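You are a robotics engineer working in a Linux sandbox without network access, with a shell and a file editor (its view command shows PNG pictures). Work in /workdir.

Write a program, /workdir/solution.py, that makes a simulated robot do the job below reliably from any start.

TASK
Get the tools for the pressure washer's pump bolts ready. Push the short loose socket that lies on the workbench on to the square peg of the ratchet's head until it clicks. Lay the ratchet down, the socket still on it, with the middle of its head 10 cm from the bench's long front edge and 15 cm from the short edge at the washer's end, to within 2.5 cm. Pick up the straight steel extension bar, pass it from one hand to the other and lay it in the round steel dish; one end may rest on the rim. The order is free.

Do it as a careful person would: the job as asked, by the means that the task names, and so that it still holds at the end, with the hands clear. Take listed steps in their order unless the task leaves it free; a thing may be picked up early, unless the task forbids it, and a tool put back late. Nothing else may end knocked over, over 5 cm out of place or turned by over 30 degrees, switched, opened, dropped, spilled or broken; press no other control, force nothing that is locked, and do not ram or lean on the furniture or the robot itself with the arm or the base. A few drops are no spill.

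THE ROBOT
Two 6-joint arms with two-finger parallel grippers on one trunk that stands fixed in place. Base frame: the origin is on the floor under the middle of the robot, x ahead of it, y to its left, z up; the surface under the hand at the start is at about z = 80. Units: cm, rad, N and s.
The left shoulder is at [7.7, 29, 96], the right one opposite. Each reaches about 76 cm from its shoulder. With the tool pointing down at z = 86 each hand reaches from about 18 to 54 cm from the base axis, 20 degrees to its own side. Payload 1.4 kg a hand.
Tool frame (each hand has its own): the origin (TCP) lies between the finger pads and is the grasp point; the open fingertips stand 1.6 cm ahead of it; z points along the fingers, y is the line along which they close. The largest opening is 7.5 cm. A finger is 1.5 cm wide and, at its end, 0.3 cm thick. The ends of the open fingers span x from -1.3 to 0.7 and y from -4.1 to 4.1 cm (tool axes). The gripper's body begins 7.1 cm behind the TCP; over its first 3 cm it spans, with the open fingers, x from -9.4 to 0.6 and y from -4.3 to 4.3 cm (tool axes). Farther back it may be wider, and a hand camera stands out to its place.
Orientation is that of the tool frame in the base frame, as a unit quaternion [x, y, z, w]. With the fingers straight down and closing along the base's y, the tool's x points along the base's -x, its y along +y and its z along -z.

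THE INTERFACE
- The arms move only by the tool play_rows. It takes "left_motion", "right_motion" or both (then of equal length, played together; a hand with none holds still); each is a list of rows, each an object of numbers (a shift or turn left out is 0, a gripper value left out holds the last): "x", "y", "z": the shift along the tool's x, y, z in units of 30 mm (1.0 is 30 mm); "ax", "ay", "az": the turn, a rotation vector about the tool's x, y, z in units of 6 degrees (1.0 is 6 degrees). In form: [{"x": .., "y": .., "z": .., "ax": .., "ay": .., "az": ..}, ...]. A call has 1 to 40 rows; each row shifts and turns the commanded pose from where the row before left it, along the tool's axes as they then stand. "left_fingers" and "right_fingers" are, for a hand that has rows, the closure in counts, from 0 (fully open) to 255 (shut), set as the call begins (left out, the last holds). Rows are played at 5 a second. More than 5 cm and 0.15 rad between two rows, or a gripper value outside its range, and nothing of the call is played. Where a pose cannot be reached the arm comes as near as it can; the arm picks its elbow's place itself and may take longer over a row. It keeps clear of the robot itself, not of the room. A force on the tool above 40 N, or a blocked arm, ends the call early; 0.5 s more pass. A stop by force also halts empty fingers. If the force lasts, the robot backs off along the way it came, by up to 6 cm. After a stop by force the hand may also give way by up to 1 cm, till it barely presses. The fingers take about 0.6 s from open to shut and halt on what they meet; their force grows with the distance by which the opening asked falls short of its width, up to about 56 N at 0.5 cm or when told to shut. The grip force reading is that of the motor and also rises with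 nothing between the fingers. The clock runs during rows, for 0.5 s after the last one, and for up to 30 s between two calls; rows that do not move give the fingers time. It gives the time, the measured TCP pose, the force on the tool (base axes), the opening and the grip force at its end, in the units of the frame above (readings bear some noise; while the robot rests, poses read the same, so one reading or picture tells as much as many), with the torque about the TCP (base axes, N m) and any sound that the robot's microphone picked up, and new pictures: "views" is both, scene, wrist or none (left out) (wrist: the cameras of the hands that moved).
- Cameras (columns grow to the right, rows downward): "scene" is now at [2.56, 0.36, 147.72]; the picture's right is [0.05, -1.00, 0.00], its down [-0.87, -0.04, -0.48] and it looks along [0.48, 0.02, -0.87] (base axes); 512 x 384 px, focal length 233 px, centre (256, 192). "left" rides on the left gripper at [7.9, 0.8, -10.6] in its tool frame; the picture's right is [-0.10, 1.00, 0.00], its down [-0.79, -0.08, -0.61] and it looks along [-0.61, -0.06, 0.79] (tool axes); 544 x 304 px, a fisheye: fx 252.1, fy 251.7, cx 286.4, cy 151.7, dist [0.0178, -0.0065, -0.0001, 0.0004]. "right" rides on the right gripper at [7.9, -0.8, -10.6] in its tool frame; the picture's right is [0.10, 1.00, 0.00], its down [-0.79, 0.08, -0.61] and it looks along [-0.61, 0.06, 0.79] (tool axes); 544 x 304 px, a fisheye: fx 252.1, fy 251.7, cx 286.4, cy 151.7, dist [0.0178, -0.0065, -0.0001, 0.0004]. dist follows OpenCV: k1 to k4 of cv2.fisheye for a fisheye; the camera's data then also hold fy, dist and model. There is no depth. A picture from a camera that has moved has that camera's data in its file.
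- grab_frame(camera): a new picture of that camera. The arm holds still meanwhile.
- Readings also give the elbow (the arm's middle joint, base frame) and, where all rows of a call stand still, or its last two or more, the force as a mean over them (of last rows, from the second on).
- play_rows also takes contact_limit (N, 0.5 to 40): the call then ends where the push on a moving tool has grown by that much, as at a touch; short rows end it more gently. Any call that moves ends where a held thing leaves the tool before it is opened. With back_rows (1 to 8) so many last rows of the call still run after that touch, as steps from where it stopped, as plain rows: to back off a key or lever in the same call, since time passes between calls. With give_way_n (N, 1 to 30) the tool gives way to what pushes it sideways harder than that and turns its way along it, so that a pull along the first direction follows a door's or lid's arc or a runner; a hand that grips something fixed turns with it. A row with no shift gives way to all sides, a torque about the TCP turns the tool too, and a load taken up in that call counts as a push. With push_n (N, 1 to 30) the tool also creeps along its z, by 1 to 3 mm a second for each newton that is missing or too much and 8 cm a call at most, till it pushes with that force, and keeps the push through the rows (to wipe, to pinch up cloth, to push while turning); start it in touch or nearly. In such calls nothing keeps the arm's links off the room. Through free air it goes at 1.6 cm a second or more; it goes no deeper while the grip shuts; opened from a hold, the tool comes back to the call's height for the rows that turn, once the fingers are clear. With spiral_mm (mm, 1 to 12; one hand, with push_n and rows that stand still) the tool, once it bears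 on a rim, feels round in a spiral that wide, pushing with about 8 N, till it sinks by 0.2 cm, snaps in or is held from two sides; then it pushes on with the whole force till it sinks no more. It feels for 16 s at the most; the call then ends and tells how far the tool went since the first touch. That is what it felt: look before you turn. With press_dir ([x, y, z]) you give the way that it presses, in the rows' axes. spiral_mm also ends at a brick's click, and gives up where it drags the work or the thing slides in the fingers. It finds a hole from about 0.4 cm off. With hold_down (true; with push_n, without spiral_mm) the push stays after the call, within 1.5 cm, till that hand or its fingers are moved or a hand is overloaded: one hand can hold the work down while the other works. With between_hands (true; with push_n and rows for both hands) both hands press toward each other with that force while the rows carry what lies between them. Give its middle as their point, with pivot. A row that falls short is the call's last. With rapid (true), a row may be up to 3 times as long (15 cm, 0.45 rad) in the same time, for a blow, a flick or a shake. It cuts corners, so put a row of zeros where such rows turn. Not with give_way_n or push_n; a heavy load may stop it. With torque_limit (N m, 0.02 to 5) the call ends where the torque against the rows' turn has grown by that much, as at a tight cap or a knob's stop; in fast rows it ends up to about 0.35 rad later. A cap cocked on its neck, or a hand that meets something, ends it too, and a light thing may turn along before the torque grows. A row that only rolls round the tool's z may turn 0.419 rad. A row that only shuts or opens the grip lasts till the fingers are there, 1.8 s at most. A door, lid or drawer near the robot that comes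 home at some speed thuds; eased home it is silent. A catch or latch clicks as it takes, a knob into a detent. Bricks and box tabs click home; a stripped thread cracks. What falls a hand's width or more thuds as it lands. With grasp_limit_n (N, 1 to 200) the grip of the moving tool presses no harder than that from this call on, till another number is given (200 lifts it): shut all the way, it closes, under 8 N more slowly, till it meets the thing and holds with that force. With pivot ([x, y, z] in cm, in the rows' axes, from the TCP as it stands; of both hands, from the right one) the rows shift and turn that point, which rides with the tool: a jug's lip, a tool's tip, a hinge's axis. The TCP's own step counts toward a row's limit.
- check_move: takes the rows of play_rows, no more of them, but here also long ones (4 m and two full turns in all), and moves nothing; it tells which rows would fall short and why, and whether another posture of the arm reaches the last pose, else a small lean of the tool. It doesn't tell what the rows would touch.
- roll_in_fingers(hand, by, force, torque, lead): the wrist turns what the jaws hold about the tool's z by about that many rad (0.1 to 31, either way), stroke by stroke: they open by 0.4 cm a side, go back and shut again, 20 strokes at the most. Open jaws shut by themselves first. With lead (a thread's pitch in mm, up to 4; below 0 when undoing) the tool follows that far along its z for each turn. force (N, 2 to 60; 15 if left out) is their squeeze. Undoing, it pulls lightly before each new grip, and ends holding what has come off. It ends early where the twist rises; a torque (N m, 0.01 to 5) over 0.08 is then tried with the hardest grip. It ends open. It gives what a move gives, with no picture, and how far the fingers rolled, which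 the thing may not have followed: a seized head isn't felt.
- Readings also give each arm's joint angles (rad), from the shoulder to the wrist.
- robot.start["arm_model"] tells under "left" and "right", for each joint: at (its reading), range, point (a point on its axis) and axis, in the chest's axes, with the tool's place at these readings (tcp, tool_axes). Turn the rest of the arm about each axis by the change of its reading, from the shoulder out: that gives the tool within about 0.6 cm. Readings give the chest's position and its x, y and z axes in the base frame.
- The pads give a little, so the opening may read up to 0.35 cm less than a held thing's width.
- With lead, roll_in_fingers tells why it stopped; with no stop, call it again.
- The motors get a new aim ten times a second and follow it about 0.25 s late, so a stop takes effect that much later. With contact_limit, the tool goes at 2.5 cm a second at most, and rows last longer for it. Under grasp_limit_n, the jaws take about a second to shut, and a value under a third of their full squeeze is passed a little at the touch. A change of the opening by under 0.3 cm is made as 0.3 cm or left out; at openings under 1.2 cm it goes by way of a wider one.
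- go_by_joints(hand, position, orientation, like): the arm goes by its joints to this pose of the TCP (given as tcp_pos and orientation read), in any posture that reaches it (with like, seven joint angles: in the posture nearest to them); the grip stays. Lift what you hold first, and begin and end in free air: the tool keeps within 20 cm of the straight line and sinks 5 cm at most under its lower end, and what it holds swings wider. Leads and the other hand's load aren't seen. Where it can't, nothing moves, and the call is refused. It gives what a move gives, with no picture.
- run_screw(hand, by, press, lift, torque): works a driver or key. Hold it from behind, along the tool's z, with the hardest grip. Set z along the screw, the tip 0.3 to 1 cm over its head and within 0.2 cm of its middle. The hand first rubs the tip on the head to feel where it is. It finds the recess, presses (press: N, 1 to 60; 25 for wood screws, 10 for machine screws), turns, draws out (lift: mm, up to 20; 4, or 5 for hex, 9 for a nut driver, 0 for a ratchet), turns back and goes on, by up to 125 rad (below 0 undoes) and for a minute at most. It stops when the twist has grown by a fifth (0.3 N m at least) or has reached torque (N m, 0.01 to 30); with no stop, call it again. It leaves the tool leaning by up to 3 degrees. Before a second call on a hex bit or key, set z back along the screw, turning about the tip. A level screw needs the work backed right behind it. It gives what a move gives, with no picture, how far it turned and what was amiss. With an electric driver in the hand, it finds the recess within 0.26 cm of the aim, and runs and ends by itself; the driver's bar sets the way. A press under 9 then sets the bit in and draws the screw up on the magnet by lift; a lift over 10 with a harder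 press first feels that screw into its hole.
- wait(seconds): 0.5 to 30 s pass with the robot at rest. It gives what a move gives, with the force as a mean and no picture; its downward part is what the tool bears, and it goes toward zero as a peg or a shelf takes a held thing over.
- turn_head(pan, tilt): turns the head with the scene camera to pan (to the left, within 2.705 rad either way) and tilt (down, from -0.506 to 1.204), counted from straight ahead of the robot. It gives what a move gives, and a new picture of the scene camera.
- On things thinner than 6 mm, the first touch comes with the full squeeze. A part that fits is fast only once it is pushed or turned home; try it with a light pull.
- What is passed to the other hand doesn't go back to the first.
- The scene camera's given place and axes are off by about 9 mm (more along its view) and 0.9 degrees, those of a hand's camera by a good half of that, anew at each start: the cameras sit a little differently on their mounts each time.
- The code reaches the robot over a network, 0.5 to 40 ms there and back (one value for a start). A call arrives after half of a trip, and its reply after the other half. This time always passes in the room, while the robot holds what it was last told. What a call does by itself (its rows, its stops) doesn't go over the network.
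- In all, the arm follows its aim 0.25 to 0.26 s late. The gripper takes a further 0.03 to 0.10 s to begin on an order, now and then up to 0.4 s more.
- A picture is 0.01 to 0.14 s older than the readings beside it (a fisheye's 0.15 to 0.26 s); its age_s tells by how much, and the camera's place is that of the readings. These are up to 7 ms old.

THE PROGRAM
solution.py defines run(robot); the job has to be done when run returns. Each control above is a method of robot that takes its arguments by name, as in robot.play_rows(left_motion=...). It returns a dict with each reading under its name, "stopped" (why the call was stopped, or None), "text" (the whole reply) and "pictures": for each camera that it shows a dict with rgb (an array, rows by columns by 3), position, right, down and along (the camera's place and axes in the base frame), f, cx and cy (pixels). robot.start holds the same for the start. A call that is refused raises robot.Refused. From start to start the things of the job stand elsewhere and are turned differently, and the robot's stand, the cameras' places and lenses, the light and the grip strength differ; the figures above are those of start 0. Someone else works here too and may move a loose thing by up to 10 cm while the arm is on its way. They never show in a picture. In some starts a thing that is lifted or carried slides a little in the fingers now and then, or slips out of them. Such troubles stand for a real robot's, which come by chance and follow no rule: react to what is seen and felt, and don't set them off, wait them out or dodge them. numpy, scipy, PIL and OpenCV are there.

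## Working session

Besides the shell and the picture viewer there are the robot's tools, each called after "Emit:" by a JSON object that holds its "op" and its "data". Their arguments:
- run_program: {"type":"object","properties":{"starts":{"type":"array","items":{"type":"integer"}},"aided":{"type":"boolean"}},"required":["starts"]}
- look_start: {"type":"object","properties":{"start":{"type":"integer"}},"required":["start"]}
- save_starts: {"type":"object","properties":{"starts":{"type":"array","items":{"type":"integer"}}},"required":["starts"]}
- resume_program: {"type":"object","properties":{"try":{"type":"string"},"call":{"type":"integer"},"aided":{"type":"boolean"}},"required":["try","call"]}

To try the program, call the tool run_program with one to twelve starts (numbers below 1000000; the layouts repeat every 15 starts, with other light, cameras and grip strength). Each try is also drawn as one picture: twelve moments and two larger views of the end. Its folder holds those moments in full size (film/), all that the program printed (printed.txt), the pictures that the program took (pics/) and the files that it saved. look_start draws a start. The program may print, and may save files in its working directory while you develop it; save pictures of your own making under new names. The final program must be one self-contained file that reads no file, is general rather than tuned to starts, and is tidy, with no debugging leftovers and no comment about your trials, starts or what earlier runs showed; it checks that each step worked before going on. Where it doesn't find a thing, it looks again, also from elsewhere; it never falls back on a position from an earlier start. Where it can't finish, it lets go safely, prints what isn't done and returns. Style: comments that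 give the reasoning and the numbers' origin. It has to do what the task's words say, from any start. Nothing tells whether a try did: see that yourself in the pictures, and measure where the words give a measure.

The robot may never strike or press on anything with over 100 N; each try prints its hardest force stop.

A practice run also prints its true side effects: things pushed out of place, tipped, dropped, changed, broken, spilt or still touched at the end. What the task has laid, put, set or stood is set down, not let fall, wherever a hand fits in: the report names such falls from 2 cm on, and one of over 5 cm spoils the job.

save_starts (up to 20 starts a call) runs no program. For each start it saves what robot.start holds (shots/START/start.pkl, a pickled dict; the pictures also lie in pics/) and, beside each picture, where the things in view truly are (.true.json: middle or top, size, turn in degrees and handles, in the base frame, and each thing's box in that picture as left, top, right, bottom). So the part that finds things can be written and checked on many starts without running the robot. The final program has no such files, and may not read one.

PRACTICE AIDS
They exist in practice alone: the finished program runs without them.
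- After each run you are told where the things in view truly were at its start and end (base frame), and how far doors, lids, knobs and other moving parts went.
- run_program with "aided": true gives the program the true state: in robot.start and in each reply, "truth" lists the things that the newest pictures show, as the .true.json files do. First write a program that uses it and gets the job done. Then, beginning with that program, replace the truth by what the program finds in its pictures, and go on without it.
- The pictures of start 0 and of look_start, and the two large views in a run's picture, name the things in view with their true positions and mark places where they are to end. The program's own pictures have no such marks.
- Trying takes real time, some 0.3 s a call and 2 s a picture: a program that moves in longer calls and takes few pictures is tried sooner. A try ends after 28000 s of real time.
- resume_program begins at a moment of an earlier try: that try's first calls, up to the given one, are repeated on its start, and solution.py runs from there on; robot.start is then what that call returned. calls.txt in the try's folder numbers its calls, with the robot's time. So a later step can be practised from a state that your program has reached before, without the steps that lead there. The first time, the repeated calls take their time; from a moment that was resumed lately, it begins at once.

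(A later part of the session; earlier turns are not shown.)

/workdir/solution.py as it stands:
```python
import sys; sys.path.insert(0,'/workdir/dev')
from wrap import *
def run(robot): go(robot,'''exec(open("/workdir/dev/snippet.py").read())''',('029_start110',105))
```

```bash
cd /workdir && ls -la . src dev old && wc -l src/*.py && cat dev/build.sh dev/go.sh dev/wrap.py
```

```text
.:
total 40
drwxr-xr-x  9 agent agent 4096 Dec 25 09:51 .
drwxr-xr-x 22 root  root  4096 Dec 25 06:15 ..
drwxr-xr-x  3 agent agent 4096 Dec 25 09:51 dev
drwxr-xr-x  4 agent agent 4096 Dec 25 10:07 old
drwxr-xr-x  2 agent agent 4096 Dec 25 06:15 pics
drwxr-xr-x 60 agent agent 4096 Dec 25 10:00 runs
drwxr-xr-x 17 agent agent 4096 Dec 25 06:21 shots
-rw-r--r--  1 agent agent  163 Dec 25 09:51 solution.py
drwxr-xr-x  2 agent agent 4096 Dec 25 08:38 src
drwxr-xr-x  3 agent agent 4096 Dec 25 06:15 start0

dev:
total 136
drwxr-xr-x 3 agent agent  4096 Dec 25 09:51 .
drwxr-xr-x 9 agent agent  4096 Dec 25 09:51 ..
drwxr-xr-x 2 agent agent  4096 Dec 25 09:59 __pycache__
-rwxr-xr-x 1 agent agent    62 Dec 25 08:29 build.sh
-rw-r--r-- 1 agent agent  1697 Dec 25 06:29 cam.py
-rw-r--r-- 1 agent agent  1063 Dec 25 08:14 exp.py
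-rwxr-xr-x 1 agent agent   289 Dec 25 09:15 go.sh
-rw-r--r-- 1 agent agent  1900 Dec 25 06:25 kin.py
-rw-r--r-- 1 agent agent  2555 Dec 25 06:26 lib.py
-rw-r--r-- 1 agent agent   772 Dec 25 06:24 mont.py
-rw-r--r-- 1 agent agent  3020 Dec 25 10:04 off.py
-rw-r--r-- 1 agent agent  1689 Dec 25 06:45 offba.py
-rw-r--r-- 1 agent agent  4270 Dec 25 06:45 reg.py
-rw-r--r-- 1 agent agent   804 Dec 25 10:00 snippet.py
-rw-r--r-- 1 agent agent 67820 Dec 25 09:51 sol.py
-rw-r--r-- 1 agent agent  5169 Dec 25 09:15 wrap.py

old:
total 56
drwxr-xr-x 4 agent agent  4096 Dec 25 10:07 .
drwxr-xr-x 9 agent agent  4096 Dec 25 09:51 ..
-rw-r--r-- 1 agent agent 40570 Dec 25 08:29 sol1.py
drwxr-xr-x 2 agent agent  4096 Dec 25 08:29 src1
drwxr-xr-x 2 agent agent  4096 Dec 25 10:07 src_029

src:
total 88
drwxr-xr-x 2 agent agent  4096 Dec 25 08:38 .
drwxr-xr-x 9 agent agent  4096 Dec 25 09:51 ..
-rw-r--r-- 1 agent agent  7028 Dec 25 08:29 a_geometry.py
-rw-r--r-- 1 agent agent 19676 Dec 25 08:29 b_survey.py
-rw-r--r-- 1 agent agent 13280 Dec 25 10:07 c_things.py
-rw-r--r-- 1 agent agent  9607 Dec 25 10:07 d_motion.py
-rw-r--r-- 1 agent agent 22163 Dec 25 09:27 e_job.py
  185 src/a_geometry.py
  369 src/b_survey.py
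  259 src/c_things.py
  199 src/d_motion.py
  425 src/e_job.py
 1437 total
#!/bin/bash
cat /workdir/src/[a-z]_*.py > /workdir/dev/sol.py
#!/bin/bash
# go.sh [code [run call]] : writes the dev solution.py
/workdir/dev/build.sh
if [ -n "$2" ]; then R="('$2',$3)"; else R=None; fi
cat > /workdir/solution.py <<F
import sys; sys.path.insert(0,'/workdir/dev')
from wrap import *
def run(robot): go(robot,'''${1:-job.do()}''',$R)
F
import sys, os, re, pickle, time, traceback, numpy as np
np.set_printoptions(precision=2,suppress=True,linewidth=220)
def load_log(d):
    out=[]
    with open('/workdir/runs/'+d+'/log.pkl','rb') as f:
        while True:
            try: out.append(pickle.load(f))
            except (EOFError,pickle.UnpicklingError): return out
class Diverged(BaseException): pass
def differs(a,b):
    if isinstance(a,dict): return set(a)!=set(b) or any(differs(a[k],b[k]) for k in a)
    if isinstance(a,list): return len(a)!=len(b) or any(differs(x,y) for x,y in zip(a,b))
    if isinstance(a,float): return abs(a-b)>0.03
    return a!=b
class Log:
    """logs calls; replays the first `upto` calls of an earlier log"""
    class Refused(Exception): pass
    def __init__(s,robot,past=None,upto=0,strict=True):
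        s.r=robot; s.past=past; s.upto=upto; s.n=0; s.truth={}; s.strict=strict
        s.start=past[0][2] if past else robot.start
        if robot: s.Refused=robot.Refused
        s.f=open('log.pkl','wb') if robot else None; s.put(('start',{},s.start)); s.up(s.start)
    def put(s,x):
        if s.f: pickle.dump(x,s.f); s.f.flush()
    def up(s,r):
        for t in r.get('truth',[]): s.truth[t['name']]=t
    def __getattr__(s,name):
        def call(**k):
            s.n+=1
            if s.n<=s.upto and s.n<len(s.past):
                n0,k0,out=s.past[s.n]
                if n0!=name or differs(k,k0):
                    print('DIVERGED at',s.n)
                    if s.strict or n0!=name: raise Diverged()
                k=k0
            elif s.r is None: raise Diverged()
            else: out=getattr(s.r,name)(**k)
            s.put((name,k,out)); s.up(out)
            ex=' | '.join(l for l in out.get('text','').split('\n') if l and not l.startswith(('left_','right_','clock','chest','head pan','left joints','right joints')))
            if ex: print(f'   [#{s.n} {name}] {ex}')
            return out
        return call
def start_id():
    m=re.search(r'start(\d+)',os.getcwd()); return int(m.group(1)) if m else None
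ROBOT=[None]
def note(*a):
    r=ROBOT[0]; print(f'#{r.n}',*[round(float(x),2) if isinstance(x,(float,np.floating)) else x for x in a])
def truth(*names):
    T=ROBOT[0].truth; return [(n[:4],T[n]['centre'],T[n]['yaw'],T[n]['tilt']) for n in T if any(n.startswith(x) for x in names)]
def wrapped(main,robot,resume=None,strict=True):
    import sol; sol.note=note; sol.truth=truth
    real=sys.stdout; sys.stdout=open('dev.txt','w',buffering=1); t=time.time()
    try:
        ROBOT[0]=Log(robot,load_log(resume[0]),resume[1],strict) if resume else Log(robot)
        main(ROBOT[0])
    except (Exception,Diverged):
        traceback.print_exc(file=sys.stdout); print(traceback.format_exc()[-400:],file=real)
    finally:
        print('calls',ROBOT[0].n,'real time',round(time.time()-t),'cpu',round(time.process_time())); sys.stdout=real
def offline(main,run,upto=10**6,strict=True):
    import sol; sol.note=note; sol.truth=truth
    ROBOT[0]=Log(None,load_log(run),upto,strict)
    try: return main(ROBOT[0])
    except Diverged: print('end of replay at',ROBOT[0].n)

# ---- checkpoints
def _shape(name):
    import sol; return next(v for v in vars(sol).values() if isinstance(v,sol.Shape) and v.name==name)
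def _prep():
    import sol; sol.note=note; sol.truth=truth
    sol.Shape.__reduce__=lambda s:(_shape,(s.name,))
    def gs(v):
        d=dict(v.__dict__); d['softened']={}
        d['grains']={k:(g[0].astype(np.float16),g[1].astype(np.uint8),g[2]) for k,g in v.grains.items()}
        return d
    def ss(v,d):
        d['grains']={k:(g[0].astype(np.float32),g[1].astype(np.float32),g[2]) for k,g in d['grains'].items()}
        v.__dict__.update(d)
    sol.View.__getstate__=gs; sol.View.__setstate__=ss
def save(job,name):
    import gzip
    r=job.body.robot; job.body.robot=None
    with gzip.open(f'ck_{r.n}_{name}.pkl','wb',1) as f: pickle.dump((job,r.n,r.truth),f)
    job.body.robot=r
def restore(run,call):
    import gzip,glob
    _prep()
    with gzip.open(sorted(glob.glob(f'/workdir/runs/{run}/ck_{call}_*.pkl'))[0],'rb') as f: return pickle.load(f)
STEPS=('fit_socket_on','take_ratchet','find_head','lay_ratchet','take_bar','pass_bar','lay_bar','recover')
def marked():
    import sol
    for name in STEPS:
        if hasattr(sol.Job,name):
            def w(self,*a,_f=getattr(sol.Job,name),_n=name,**k):
                note('>>>',_n,'t',self.body.reply['clock'])
                if self.body.robot.r is not None: save(self,_n)
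                return _f(self,*a,**k)
            setattr(sol.Job,name,w)
def go(robot,code='job.do()',resume=None):
    import sol
    _prep(); marked()
    real=sys.stdout; sys.stdout=open('dev.txt','w',buffering=1); t=time.time()
    try:
        R=ROBOT[0]=Log(robot)
        if resume:
            job,R.n,R.truth=restore(*resume); job.body.robot=R
        else: job=sol.Job(R)
        exec(code,{**vars(sol),'job':job})
    except Exception:
        traceback.print_exc(file=sys.stdout); print(traceback.format_exc()[-400:],file=real)
    finally:
        print('calls',ROBOT[0].n,'real time',round(time.time()-t),'cpu',round(time.process_time())); sys.stdout=real
```

```bash
cd /workdir && cat src/a_*.py src/b_*.py
```

```text
import cv2
import numpy as np
from scipy.spatial.transform import Rotation

BENCH_Z = 80.0          # height of the bench top, from the robot's description
UP = np.array([0.0, 0.0, 1.0])
FINGERS_DOWN = np.diag([-1.0, 1.0, -1.0])
FULL_GAP = 7.5
HANDS = ("left", "right")
SIDE = {"left": 1.0, "right": -1.0}     # sign of y on each arm's own side


class Setback(Exception):
    """A step did not work out; whoever can try it another way catches this."""


# ---------------------------------------------------------------- geometry

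def unit(v):
    v = np.asarray(v, float)
    return v / np.linalg.norm(v, axis=-1, keepdims=True)


def turn(vector):
    """Rotation matrix of a rotation vector (rad)."""
    angle = np.linalg.norm(vector)
    if angle < 1e-12:
        return np.eye(3)
    x, y, z = np.asarray(vector) / angle
    k = np.array([[0, -z, y], [z, 0, -x], [-y, x, 0]])
    return np.eye(3) + np.sin(angle) * k + (1 - np.cos(angle)) * k @ k


def about(axis, degrees):
    return turn(unit(axis) * np.radians(degrees))


def turn_vector(matrix):
    return Rotation.from_matrix(matrix).as_rotvec()


def level(degrees):
    """Level unit vector, counted from the base's x toward its y."""
    return np.array([np.cos(np.radians(degrees)), np.sin(np.radians(degrees)), 0.0])


def heading(v):
    return np.degrees(np.arctan2(v[1], v[0]))


def angle_between(a, b):
    return np.degrees(np.arccos(np.clip(unit(a) @ unit(b), -1, 1)))


class Pose:
    """A place p and axes R (as columns)."""

    def __init__(self, p, R=np.eye(3)):
        self.p, self.R = np.array(p, float), np.array(R, float)

    def __matmul__(self, other):
        return Pose(self.p + self.R @ other.p, self.R @ other.R)

    def inverse(self):
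        return Pose(-self.R.T @ self.p, self.R.T)

    def at(self, points):
        return self.p + np.asarray(points, float) @ self.R.T

    def local(self, points):
        return (np.asarray(points, float) - self.p) @ self.R

    def shifted(self, by):
        return Pose(self.p + by, self.R)

    def nudged(self, step):
        """Shifted by step[:3] and turned about its own place by step[3:], in base axes."""
        return Pose(self.p + step[:3], turn(step[3:]) @ self.R)

    def step_to(self, other):
        return np.r_[other.p - self.p, turn_vector(other.R @ self.R.T)]


def axes_from(z, y):
    """Right-handed axes with this z, and y as near to the given one as can be."""
    z = unit(z)
    y = unit(y - z * (np.asarray(y) @ z))
    return np.column_stack([np.cross(y, z), y, z])


def camera_pose(picture):
    axes = np.column_stack([picture["right"], picture["down"], picture["along"]])
    return Pose(picture["position"], Rotation.from_matrix(axes).as_matrix())


# ---------------------------------------------------------------- arms

class Arm:
    """Kinematics of one arm. The links stand at the read angles plus `offsets`, and the
    camera sits `mount` away from where it is told to be; Survey estimates both."""

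    JOINTS = [0, 1, 3, 4, 5, 6]     # the third of the seven readings is a dummy
    # How far friction alone keeps each joint from its command (measured in free air).
    FRICTION = np.radians([0.25, 0.75, 0.5, 0.4, 0.4, 0.45])

    def __init__(self, name, start):
        model = start["arm_model"][name]
        chest = Pose(start["chest position"], np.array(start["chest axes"]).T)
        self.name = name
        self.home = np.array(model["at"])[self.JOINTS]
        self.limits = np.array(model["range"])[self.JOINTS]
        self.points = chest.at(np.array(model["point"])[self.JOINTS])
        self.axes = unit(np.array(model["axis"])[self.JOINTS] @ chest.R.T)
        tool_axes = Rotation.from_matrix(chest.R @ np.array(model["tool_axes"]).T).as_matrix()
        self.tool = Pose(chest.at(model["tcp"]), tool_axes)
        read = Pose(start[name + "_tcp_pos"],
                    Rotation.from_quat(start[name + "_orientation"]).as_matrix())
        self.seat = read.inverse() @ camera_pose(start["pictures"][name])
        self.offsets = np.zeros(6)
        self.mount = np.zeros(6)
        self.take(start)
        self.aim = self.q       # the commanded angles, which the rows count from

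    def take(self, reply):
        self.q = np.array(reply[self.name + "_joint angles"])[self.JOINTS]
        self.gap = reply[self.name + "_finger_gap"]
        self.force = np.array(reply[self.name + "_contact_force"])

    def chain(self, q):
        """Tool pose at these angles, and a point and the direction of each joint's axis."""
        carried, points, axes = Pose(np.zeros(3)), [], []
        for point, axis, angle in zip(self.points, self.axes, q - self.home):
            points.append(carried.at(point))
            axes.append(carried.R @ axis)
            R = turn(axis * angle)
            carried = carried @ Pose(point - R @ point, R)
        return carried @ self.tool, np.array(points), np.array(axes)

    def pose_at(self, q):
        """Where the tool truly is when these angles are read."""
        return self.chain(q + self.offsets)[0]

    @property
    def pose(self):
        return self.pose_at(self.q)

    @property
    def camera(self):
        """The camera's true pose in the tool frame."""
        return self.seat.nudged(self.mount)

    def absorb_lag(self):
        """In free air, lag beyond friction is the sag of a load. Counting the command from
        where the arm hangs makes later moves allow for it."""
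        self.aim = self.q + np.clip(self.aim - self.q, -self.FRICTION, self.FRICTION)

    def solve(self, pose, seed):
        """Angles to be read when the tool truly has this pose; None if out of reach."""
        q = seed.copy()
        low, high = self.limits[:, 0] + 0.02, self.limits[:, 1] - 0.02
        weights = np.array([1, 1, 1, 20, 20, 20])   # a turn counts as over a hand's length
        for _ in range(40):
            now, points, axes = self.chain(q + self.offsets)
            miss = now.step_to(pose) * weights
            if np.linalg.norm(miss) < 0.005:
                return q
            jac = np.vstack([np.cross(axes, now.p - points).T, axes.T]) * weights[:, None]
            step = np.linalg.solve(jac.T @ jac + 0.3 * np.eye(6), jac.T @ miss)
            q, before = np.clip(q + step / max(1, np.abs(step).max() / 0.4), low, high), q
            if np.abs(q - before).max() < 1e-5:
                break
        return None

    def ease(self, *poses):
        """How far (rad) the postures for these poses keep from the joints' ends; -1 if out of reach."""
        q, least = self.home, np.inf
        for pose in poses:
            q = self.solve(pose, q)
            if q is None:
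                return -1.0
            room = np.minimum(q - self.limits[:, 0], self.limits[:, 1] - q)
            room[2] = (q[2] - 0.45) / 2     # the elbow: near straight, the arm is soft and inexact
            room[3] *= 2                    # the wrist's pitch works near its end in all downward poses
            least = min(least, room.min())
        return least


# ---------------------------------------------------------------- pictures

def blur(image, sigma):
    return cv2.GaussianBlur(image.astype(np.float32), (0, 0), sigma)


def sample(image, pixels, border=0.0):
    """Bilinear values of a float image at pixels (..., 2)."""
    flat = np.asarray(pixels, np.float32).reshape(-1, 2)
    rows = -(-len(flat) // 1024)        # OpenCV's maps must stay under 32768 on a side
    grid = np.zeros((rows * 1024, 2), np.float32)
    grid[:len(flat)] = flat
    values = cv2.remap(image, grid.reshape(rows, 1024, 2), None, cv2.INTER_LINEAR,
                       borderValue=border)
    return values.reshape((-1,) + image.shape[2:])[:len(flat)].reshape(
        np.shape(pixels)[:-1] + image.shape[2:])


class Grid:
    """A level raster over the bench; rows run along x, columns along y."""

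    def __init__(self, x0, x1, y0, y1, cell):
        self.origin, self.cell = np.array([x0, y0], float), cell
        rows, columns = np.mgrid[:round((x1 - x0) / cell), :round((y1 - y0) / cell)]
        self.points = self.place(np.stack([rows, columns], -1))
        self.shape = rows.shape

    def place(self, cells):
        xy = self.origin + self.cell * np.asarray(cells, float)
        return np.concatenate([xy, np.full(xy.shape[:-1] + (1,), BENCH_Z)], -1)

    def pixels(self, points):
        return ((np.asarray(points)[..., :2] - self.origin) / self.cell)[..., ::-1]


# All that the hands can reach of the bench: finely for its grain, coarsely for searching.
FINE = Grid(18, 74, -48, 42, 0.1)
COARSE = Grid(14, 78, -52, 52, 0.2)


class View:
    """A picture with its lens, its given pose and the best estimate of its true pose."""

    def __init__(self, picture, arm=None):
        self.rgb, self.arm = picture["rgb"], arm
        self.focal = np.array([picture["f"], picture.get("fy", picture["f"])])
        self.centre = np.array([picture["cx"], picture["cy"]])
        self.dist = picture.get("dist")
        self.given = camera_pose(picture)
        if arm:
            self.q, self.gap = arm.q, arm.gap
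        self.pose = self.expected()
        self.grey = np.log(self.rgb.astype(np.float32).mean(2) + 10)
        self.grains, self.softened = {}, {}
        self.tied = 0
        self.find_wood()

    def expected(self):
        return self.arm.pose_at(self.q) @ self.arm.camera if self.arm else self.given

    @property
    def tool(self):
        """Where the tool was, going by this picture."""
        return self.pose @ self.arm.camera.inverse()

    def bend(self, angle):
        return 1 + np.polyval(np.r_[self.dist[::-1], 0], angle * angle)

    def image_of(self, v):
        """Pixels of points given in the camera's own axes."""
        if self.dist is None:
            return v[..., :2] / np.maximum(v[..., 2:], 1e-6) * self.focal + self.centre
        off = np.hypot(v[..., 0], v[..., 1]) + 1e-9
        angle = np.minimum(np.arctan2(off, v[..., 2]), 1.6)
        return v[..., :2] * (angle * self.bend(angle) / off)[..., None] * self.focal + self.centre

    def project(self, points):
        return self.image_of(self.pose.local(points))

    def soft(self, sigma):
        if sigma not in self.softened:
            self.softened[sigma] = blur(self.grey, sigma)
        return self.softened[sigma]

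    def find_wood(self):
        """Wood is the warmest large surface. Its tint shifts with the light, so it is read from
        each picture; the floor lies 0.35 below it on this scale, steel and the fingers 0.55."""
        logs = np.log(blur(self.rgb, 0.8) + 4)
        warmth = 2 * logs[..., 0] - logs[..., 1] - logs[..., 2]
        ahead = sample(warmth, self.project(COARSE.points[100:220:3, 120:380:3]), np.nan)
        ahead = ahead[np.isfinite(ahead)]
        if len(ahead) < 50:
            ahead = warmth.ravel()
        self.tint = warmth - np.median(ahead[ahead > np.percentile(ahead, 85) - 0.25])
        self.wood = (self.tint > -0.22) & (logs[..., 0] > np.log(35))
        # The share of each pixel that is not wood, from red less blue, scaled to be zero on any
        # grey (wood has e^0.42 times the red that grey has). It is linear, so edges stay put.
        # Steel that mirrors the bench counts as wood: only its upper faces show.
        ratio = np.median((logs[..., 0] - logs[..., 2])[self.wood]) if self.wood.any() else 0.4
        red = blur(self.rgb[..., 0] - np.exp(ratio - 0.42) * self.rgb[..., 2], 0.5)
        around = (blur(red * self.wood, 7) + 0.01 * red.max()) / (blur(self.wood, 7) + 0.02)
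        self.steel = np.clip(1.25 - red / np.maximum(0.6 * around, 5), 0, 1).astype(np.float32)
        self.clear = np.ones_like(self.steel)

    def grain(self, coarse, bench):
        """The bench top as seen from straight above, band-passed to leave the grain without
        the shadows: (grain, where it is valid, the pose it was drawn with)."""
        if coarse in self.grains:
            drift = self.grains[coarse][2].step_to(self.pose)
            if np.linalg.norm(drift[:3]) + 25 * np.linalg.norm(drift[3:]) < 0.15:
                return self.grains[coarse]
        grid = COARSE if coarse else FINE
        v = self.pose.local(grid.points).astype(np.float32)
        pixels = self.image_of(v).astype(np.float32)
        wood = cv2.morphologyEx(self.wood.astype(np.uint8), cv2.MORPH_CLOSE, np.ones((3, 3)))
        wood = cv2.erode(wood, np.ones((5, 5)), borderValue=0)
        footprint = (v * v).sum(-1) / self.focal[0] / (self.pose.p[2] - BENCH_Z)    # cm a pixel
        valid = (cv2.remap(wood, pixels, None, cv2.INTER_NEAREST) * bench.covers(grid.points, 1.2)
                 * (footprint < (2.8 * grid.cell if self.arm else 0.9))).astype(np.float32)
        smooth = blur(self.grey, 0.9 if coarse and self.arm else 0.5)
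        grey = cv2.remap(smooth, pixels, None, cv2.INTER_LINEAR) * valid
        band = sum(sign * blur(grey, s) / (blur(valid, s) + 1e-3) for sign, s in ((1, 1), (-1, 4.5)))
        self.grains[coarse] = np.tanh(band * valid / 0.05), valid, self.pose
        return self.grains[coarse]


def match_patches(first, second, half, search, most):
    """Cells of `first` and the cells of `second` that show the same grain, by correlation."""
    size = 2 * half + 1
    usable = (cv2.blur(first[1], (size, size)) > 0.93) & (cv2.blur(second[1], (size, size)) > 0.6)
    cells = np.argwhere(usable[half:-half:half, half:-half:half]) * half + half
    cells = cells[np.unique(np.linspace(0, len(cells) - 1, min(most, len(cells))).astype(int))]
    padded = cv2.copyMakeBorder(second[0], search, search, search, search, cv2.BORDER_CONSTANT)
    pairs = []
    for r, c in cells:
        score = cv2.matchTemplate(
            padded[r - half:r + half + 1 + 2 * search, c - half:c + half + 1 + 2 * search],
            first[0][r - half:r + half + 1, c - half:c + half + 1], cv2.TM_CCOEFF_NORMED)
        _, best, _, (j, i) = cv2.minMaxLoc(score)
        if best < 0.5 or not (0 < i < 2 * search and 0 < j < 2 * search):
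            continue
        n = score[i - 1:i + 2, j - 1:j + 2]     # a paraboloid through the peak gives fractions
        skew = (n[0, 2] + n[2, 0] - n[0, 0] - n[2, 2]) / 4
        curve = np.array([[2 * best - n[0, 1] - n[2, 1], skew], [skew, 2 * best - n[1, 0] - n[1, 2]]])
        if np.linalg.det(curve) > 1e-7:
            part = np.linalg.solve(curve, [(n[2, 1] - n[0, 1]) / 2, (n[1, 2] - n[1, 0]) / 2])
            if np.abs(part).max() < 1:
                pairs.append([r, c, r + i - search + part[0], c + j - search + part[1]])
    pairs = np.array(pairs).reshape(-1, 4)
    if len(pairs) >= 8:
        _, agree = cv2.findHomography(pairs[:, :2].copy(), pairs[:, 2:].copy(), cv2.RANSAC, 1.5)
        if agree is not None and agree.sum() >= max(8, 0.3 * len(pairs)):
            return pairs[agree.ravel() > 0]
    return pairs[:0]


class Bench:
    """The bench's front left corner (the washer's end) and the way its edges run."""

    def __init__(self, views):
        # Each edge is a step: in tint at the left (floor), in brightness at the front (the
        # bench's darker face and shelf). Edges lower down fall elsewhere in each view.
        def step(image_of, rows):
            total, seen = np.zeros(COARSE.shape), np.zeros(COARSE.shape)
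            for view in views:
                flat = sample(image_of(view), view.project(COARSE.points), np.nan)
                wood = sample(view.wood.astype(np.float32), view.project(COARSE.points))
                kernel = np.r_[-np.ones(4), 0, np.ones(4)] / 4
                rise = cv2.filter2D(flat, -1, kernel[:, None] if rows else -kernel[None])
                inside = np.roll(wood, -4, 0) if rows else np.roll(wood, 4, 1)
                known = np.isfinite(rise) & (inside > 0.5)
                total[known] += np.clip(rise[known], -0.4, 0.4)
                seen += known
            return (total / (seen + 0.5)).astype(np.float32)

        fronts, lefts = step(lambda v: v.grey, True), step(lambda v: v.tint, False)
        depths, widths = np.arange(15, 50, 0.1), np.arange(5, 48, 0.1)
        best = -np.inf
        for yaw in np.arange(-20, 20.1, 0.5):
            deep, wide = level(yaw), level(yaw + 90)
            lines = depths[:, None, None] * deep + np.arange(-35, 15, 0.5)[:, None] * wide
            front = sample(fronts, COARSE.pixels(lines)).mean(1)
            # The top's own edge is the hindmost of the strong steps.
            strong = np.flatnonzero((front > 0.5 * front.max()) & (front > np.roll(front, 1))
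                                    & (front >= np.roll(front, -1)))
            depth = depths[strong[-1] if len(strong) else 0]
            lines = widths[:, None, None] * wide + (depth + np.arange(2, 30, 0.5))[:, None] * deep
            left = sample(lefts, COARSE.pixels(lines)).mean(1)
            if front.max() + left.max() > best:
                best = front.max() + left.max()
                self.clarity = min(front.max(), left.max())
                self.frame = Pose(depth * deep + widths[left.argmax()] * wide + BENCH_Z * UP,
                                  about(UP, yaw))

    def place(self, from_front, from_left, height=0.0):
        return self.frame.at([from_front, -from_left, height])

    def covers(self, points, margin):
        inside = self.frame.local(points)
        return (inside[..., 0] > margin) & (inside[..., 1] < -margin)


class Survey:
    """Puts all pictures into one true frame, and so calibrates the arms.

    The readings are off by degrees, mostly through a fixed offset in each joint. Every picture
    shows the same flat, grained bench top, so matching the grain ties the cameras' poses to
    each other; the fingertips tie each camera to its tool. One least-squares fit gives the
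    poses, the joints' offsets and the cameras' seats."""

    # Expected errors (cm, rad), from the robot's description: its "2 to 6 degrees" at the hand
    # come mostly from the wrist. SLACK is what offsets and seat leave unexplained in a picture.
    OFFSETS = np.radians([1.2, 0.8, 1.5, 2.5, 1.5, 2.5])
    MOUNT = np.array([0.4, 0.4, 0.4, 0.008, 0.008, 0.008])
    SCENE = np.array([0.9, 0.9, 0.9, 0.014, 0.014, 0.014])
    SLACK = np.array([0.09, 0.09, 0.09, 0.0035, 0.0035, 0.0035])
    TIP = np.array([0.52, FULL_GAP / 2 + 0.12, 1.55])   # a fingertip's corner nearest the camera

    def __init__(self, arms, scene):
        self.arms, self.scene = list(arms.values()), scene
        self.views = [scene]
        self.ties = {}      # (view, view) -> the rays of both to the same spots, and their weight
        self.tips = []      # (view, pixels of its two fingertips)
        self.clear = {}     # arm -> pixels that its gripper leaves free: when open, when holding
        self.bench = Bench([scene])

    def tie(self, view, other, search):
        coarse = other is self.scene
        grid = COARSE if coarse else FINE
        first, second = view.grain(coarse, self.bench), other.grain(coarse, self.bench)
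        pairs = match_patches(first, second, 14 if coarse else 16, round(search / grid.cell), 70)
        self.ties.pop((view, other), None)
        if len(pairs):
            # A match is good to about half a cell across the grain and a whole one along it.
            self.ties[view, other] = (first[2].local(grid.place(pairs[:, :2])),
                                      second[2].local(grid.place(pairs[:, 2:])),
                                      np.array([2.0, 1.0]) / grid.cell)
        return len(pairs)

    def tie_to_neighbours(self, view, count):
        valid = view.grain(False, self.bench)[1][::8, ::8]
        others = [v for v in self.views[1:self.views.index(view)] if v.tied and False in v.grains]
        others.sort(key=lambda v: -(v.grains[False][1][::8, ::8] * valid).sum())
        view.tied += sum(self.tie(view, other, 0.6) for other in others[:count])

    def calibrate(self, views):
        """Takes in the first pictures, whose poses may be off by up to 5 cm on the bench."""
        self.views += views
        for arm in self.arms:
            own = [v for v in views if v.arm is arm]
            if own:
                self.tips.append((own[0], self.find_tips(own)))
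                self.clear[arm] = self.find_gripper(own)
        for view in views:
            view.clear = self.clear[view.arm][0]
        for search in (5.0, 1.6):
            for view in views:
                view.tied = self.tie(view, self.scene, search)
            self.solve(6)
        for view in views:
            self.tie_to_neighbours(view, 4)
        self.solve(4)
        self.bench = Bench([v for v in self.views if v.tied or v is self.scene])

    def add(self, view):
        """Takes in a later picture. The first ones stay for good, of the rest the last few."""
        if len(self.views) > 20:
            old = self.views.pop(-7)
            self.ties = {pair: tie for pair, tie in self.ties.items() if old not in pair}
        self.views.append(view)
        self.tie_to_neighbours(view, 3)
        if view.tied < 40:
            view.tied += self.tie(view, self.scene, 1.6)
        self.solve(3)

    def find_tips(self, views):
        """The fingers stay put in the pictures while the bright bench moves behind them."""
        red = np.percentile([v.rgb[..., 0] for v in views], 75, axis=0).astype(np.float32)
        view, found = views[0], []
        for side in (1, -1):
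            tip, root = view.image_of(view.arm.seat.local(
                np.array([self.TIP, self.TIP + [-0.3, 0.6, -3.5]]) * [1, side, 1]))
            way = unit(tip - root)
            window = tip + np.stack(np.meshgrid(*[np.arange(-36, 36, 0.25)] * 2), -1)
            values, along = sample(red, window), (window - tip) @ way
            middle = (np.percentile(values[along < -15], 12) + np.median(values[along > 5])) / 2
            _, labels = cv2.connectedComponents((values < middle).astype(np.uint8))
            finger = labels == np.bincount(labels[(along < -18) & (labels > 0)], minlength=1).argmax()
            end = along[finger].max()
            spot = window[finger & (along > end - 3)].mean(0)
            found.append(spot + way * (end - (spot - tip) @ way))
        return np.array(found)

    def find_gripper(self, views):
        """What is never lit wood, from the fingertips' row to the picture's foot, is the gripper."""
        tips = self.tips[-1][1]
        lit = [v.rgb[..., 0] > 0.55 * np.median(v.rgb[..., 0][v.wood]) for v in views]
        never = ~np.any([v.wood & bright for v, bright in zip(views, lit)], axis=0)
        rows, columns = np.indices(never.shape)
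        back = rows - np.interp(columns, *tips[np.argsort(tips[:, 0])].T)
        aside = np.maximum(columns - tips[:, 0].max(), tips[:, 0].min() - columns)
        wedge = (back > -2) & (aside < 6 + back)        # the fingers flare by about 45 degrees
        corners = np.hypot(*(np.stack([columns, rows], -1) - views[0].centre).T).T > 255
        return [1 - cv2.dilate((hidden | corners).astype(np.float32), np.ones((7, 7)))
                for hidden in (wedge & never, wedge)]

    def solve(self, rounds):
        """Gauss-Newton over all views' poses and each arm's offsets and mount."""
        count = len(self.views)
        size = 6 * count + 12 * len(self.arms)
        own = {arm: 6 * count + 12 * k + np.arange(12) for k, arm in enumerate(self.arms)}
        for _ in range(rounds):
            normal, slope = np.zeros((size, size)), np.zeros(size)

            def add(index, jac, miss):
                normal[np.ix_(index, index)] += jac.T @ jac
                slope[index] += jac.T @ miss

            for (first, second), tie in self.ties.items():
                i, j = self.views.index(first), self.views.index(second)
                add(np.r_[6 * i:6 * i + 6, 6 * j:6 * j + 6],
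                    *self.tie_terms(first.pose, second.pose, *tie))
            add(np.arange(6), np.diag(1 / self.SCENE),
                self.scene.given.step_to(self.scene.pose) / self.SCENE)
            for i, view in enumerate(self.views[1:], 1):
                expected = view.expected()
                tool, points, axes = view.arm.chain(view.q + view.arm.offsets)
                by_joints = np.vstack([np.cross(axes, expected.p - points).T, axes.T])
                jac = np.hstack([np.eye(6), -by_joints, -np.kron(np.eye(2), tool.R)])
                miss = expected.step_to(view.pose) / self.SLACK
                trust = 1 / np.sqrt(1 + miss @ miss / 30) / self.SLACK      # a pressed arm bends
                add(np.r_[6 * i:6 * i + 6, own[view.arm]], jac * trust[:, None],
                    miss * self.SLACK * trust)
            for arm in self.arms:
                spread = np.r_[self.OFFSETS, self.MOUNT]
                add(own[arm], np.diag(1 / spread), np.r_[arm.offsets, arm.mount] / spread)
            for view, pixels in self.tips:
                def miss_at(mount):
                    tips = view.arm.seat.nudged(mount).local([self.TIP, self.TIP * [1, -1, 1]])
                    return (view.image_of(tips) - pixels).ravel() / 0.5     # half a pixel
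                miss = miss_at(view.arm.mount)
                jac = [(miss_at(view.arm.mount + 1e-4 * e) - miss) / 1e-4 for e in np.eye(6)]
                add(own[view.arm][6:], np.array(jac).T, miss)
            step = -np.linalg.solve(normal, slope)
            for i, view in enumerate(self.views):
                view.pose = view.pose.nudged(step[6 * i:6 * i + 6])
            for arm in self.arms:
                arm.offsets = arm.offsets + step[own[arm][:6]]
                arm.mount = arm.mount + step[own[arm][6:]]

    @staticmethod
    def tie_terms(first, second, rays_first, rays_second, weight):
        """How far apart the tied rays meet the bench, and how that changes with the two poses."""
        spots, jacs = [], []
        for pose, rays in ((first, rays_first), (second, rays_second)):
            way = rays @ pose.R.T
            reach = way * (BENCH_Z - pose.p[2]) / way[:, 2:]
            shift = np.concatenate([np.tile(np.eye(2), (len(way), 1, 1)),
                                    -(way[:, :2] / way[:, 2:])[..., None]], -1)
            spots.append((pose.p + reach)[:, :2])
            jacs.append(np.concatenate([shift, np.cross(reach[:, None], shift)], -1))
        miss = spots[0] - spots[1]
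        jac = np.concatenate([jacs[0], -jacs[1]], -1)
        # Taken relative to the cameras' height, else shrinking the whole scene would pay.
        jac[..., [2, 8]] -= (miss / (first.p[2] + second.p[2] - 2 * BENCH_Z))[..., None]
        weight = weight / np.sqrt(1 + ((miss * weight) ** 2).sum(1, keepdims=True) / 2)
        return (jac * weight[..., None]).reshape(-1, 12), (miss * weight).ravel()
```

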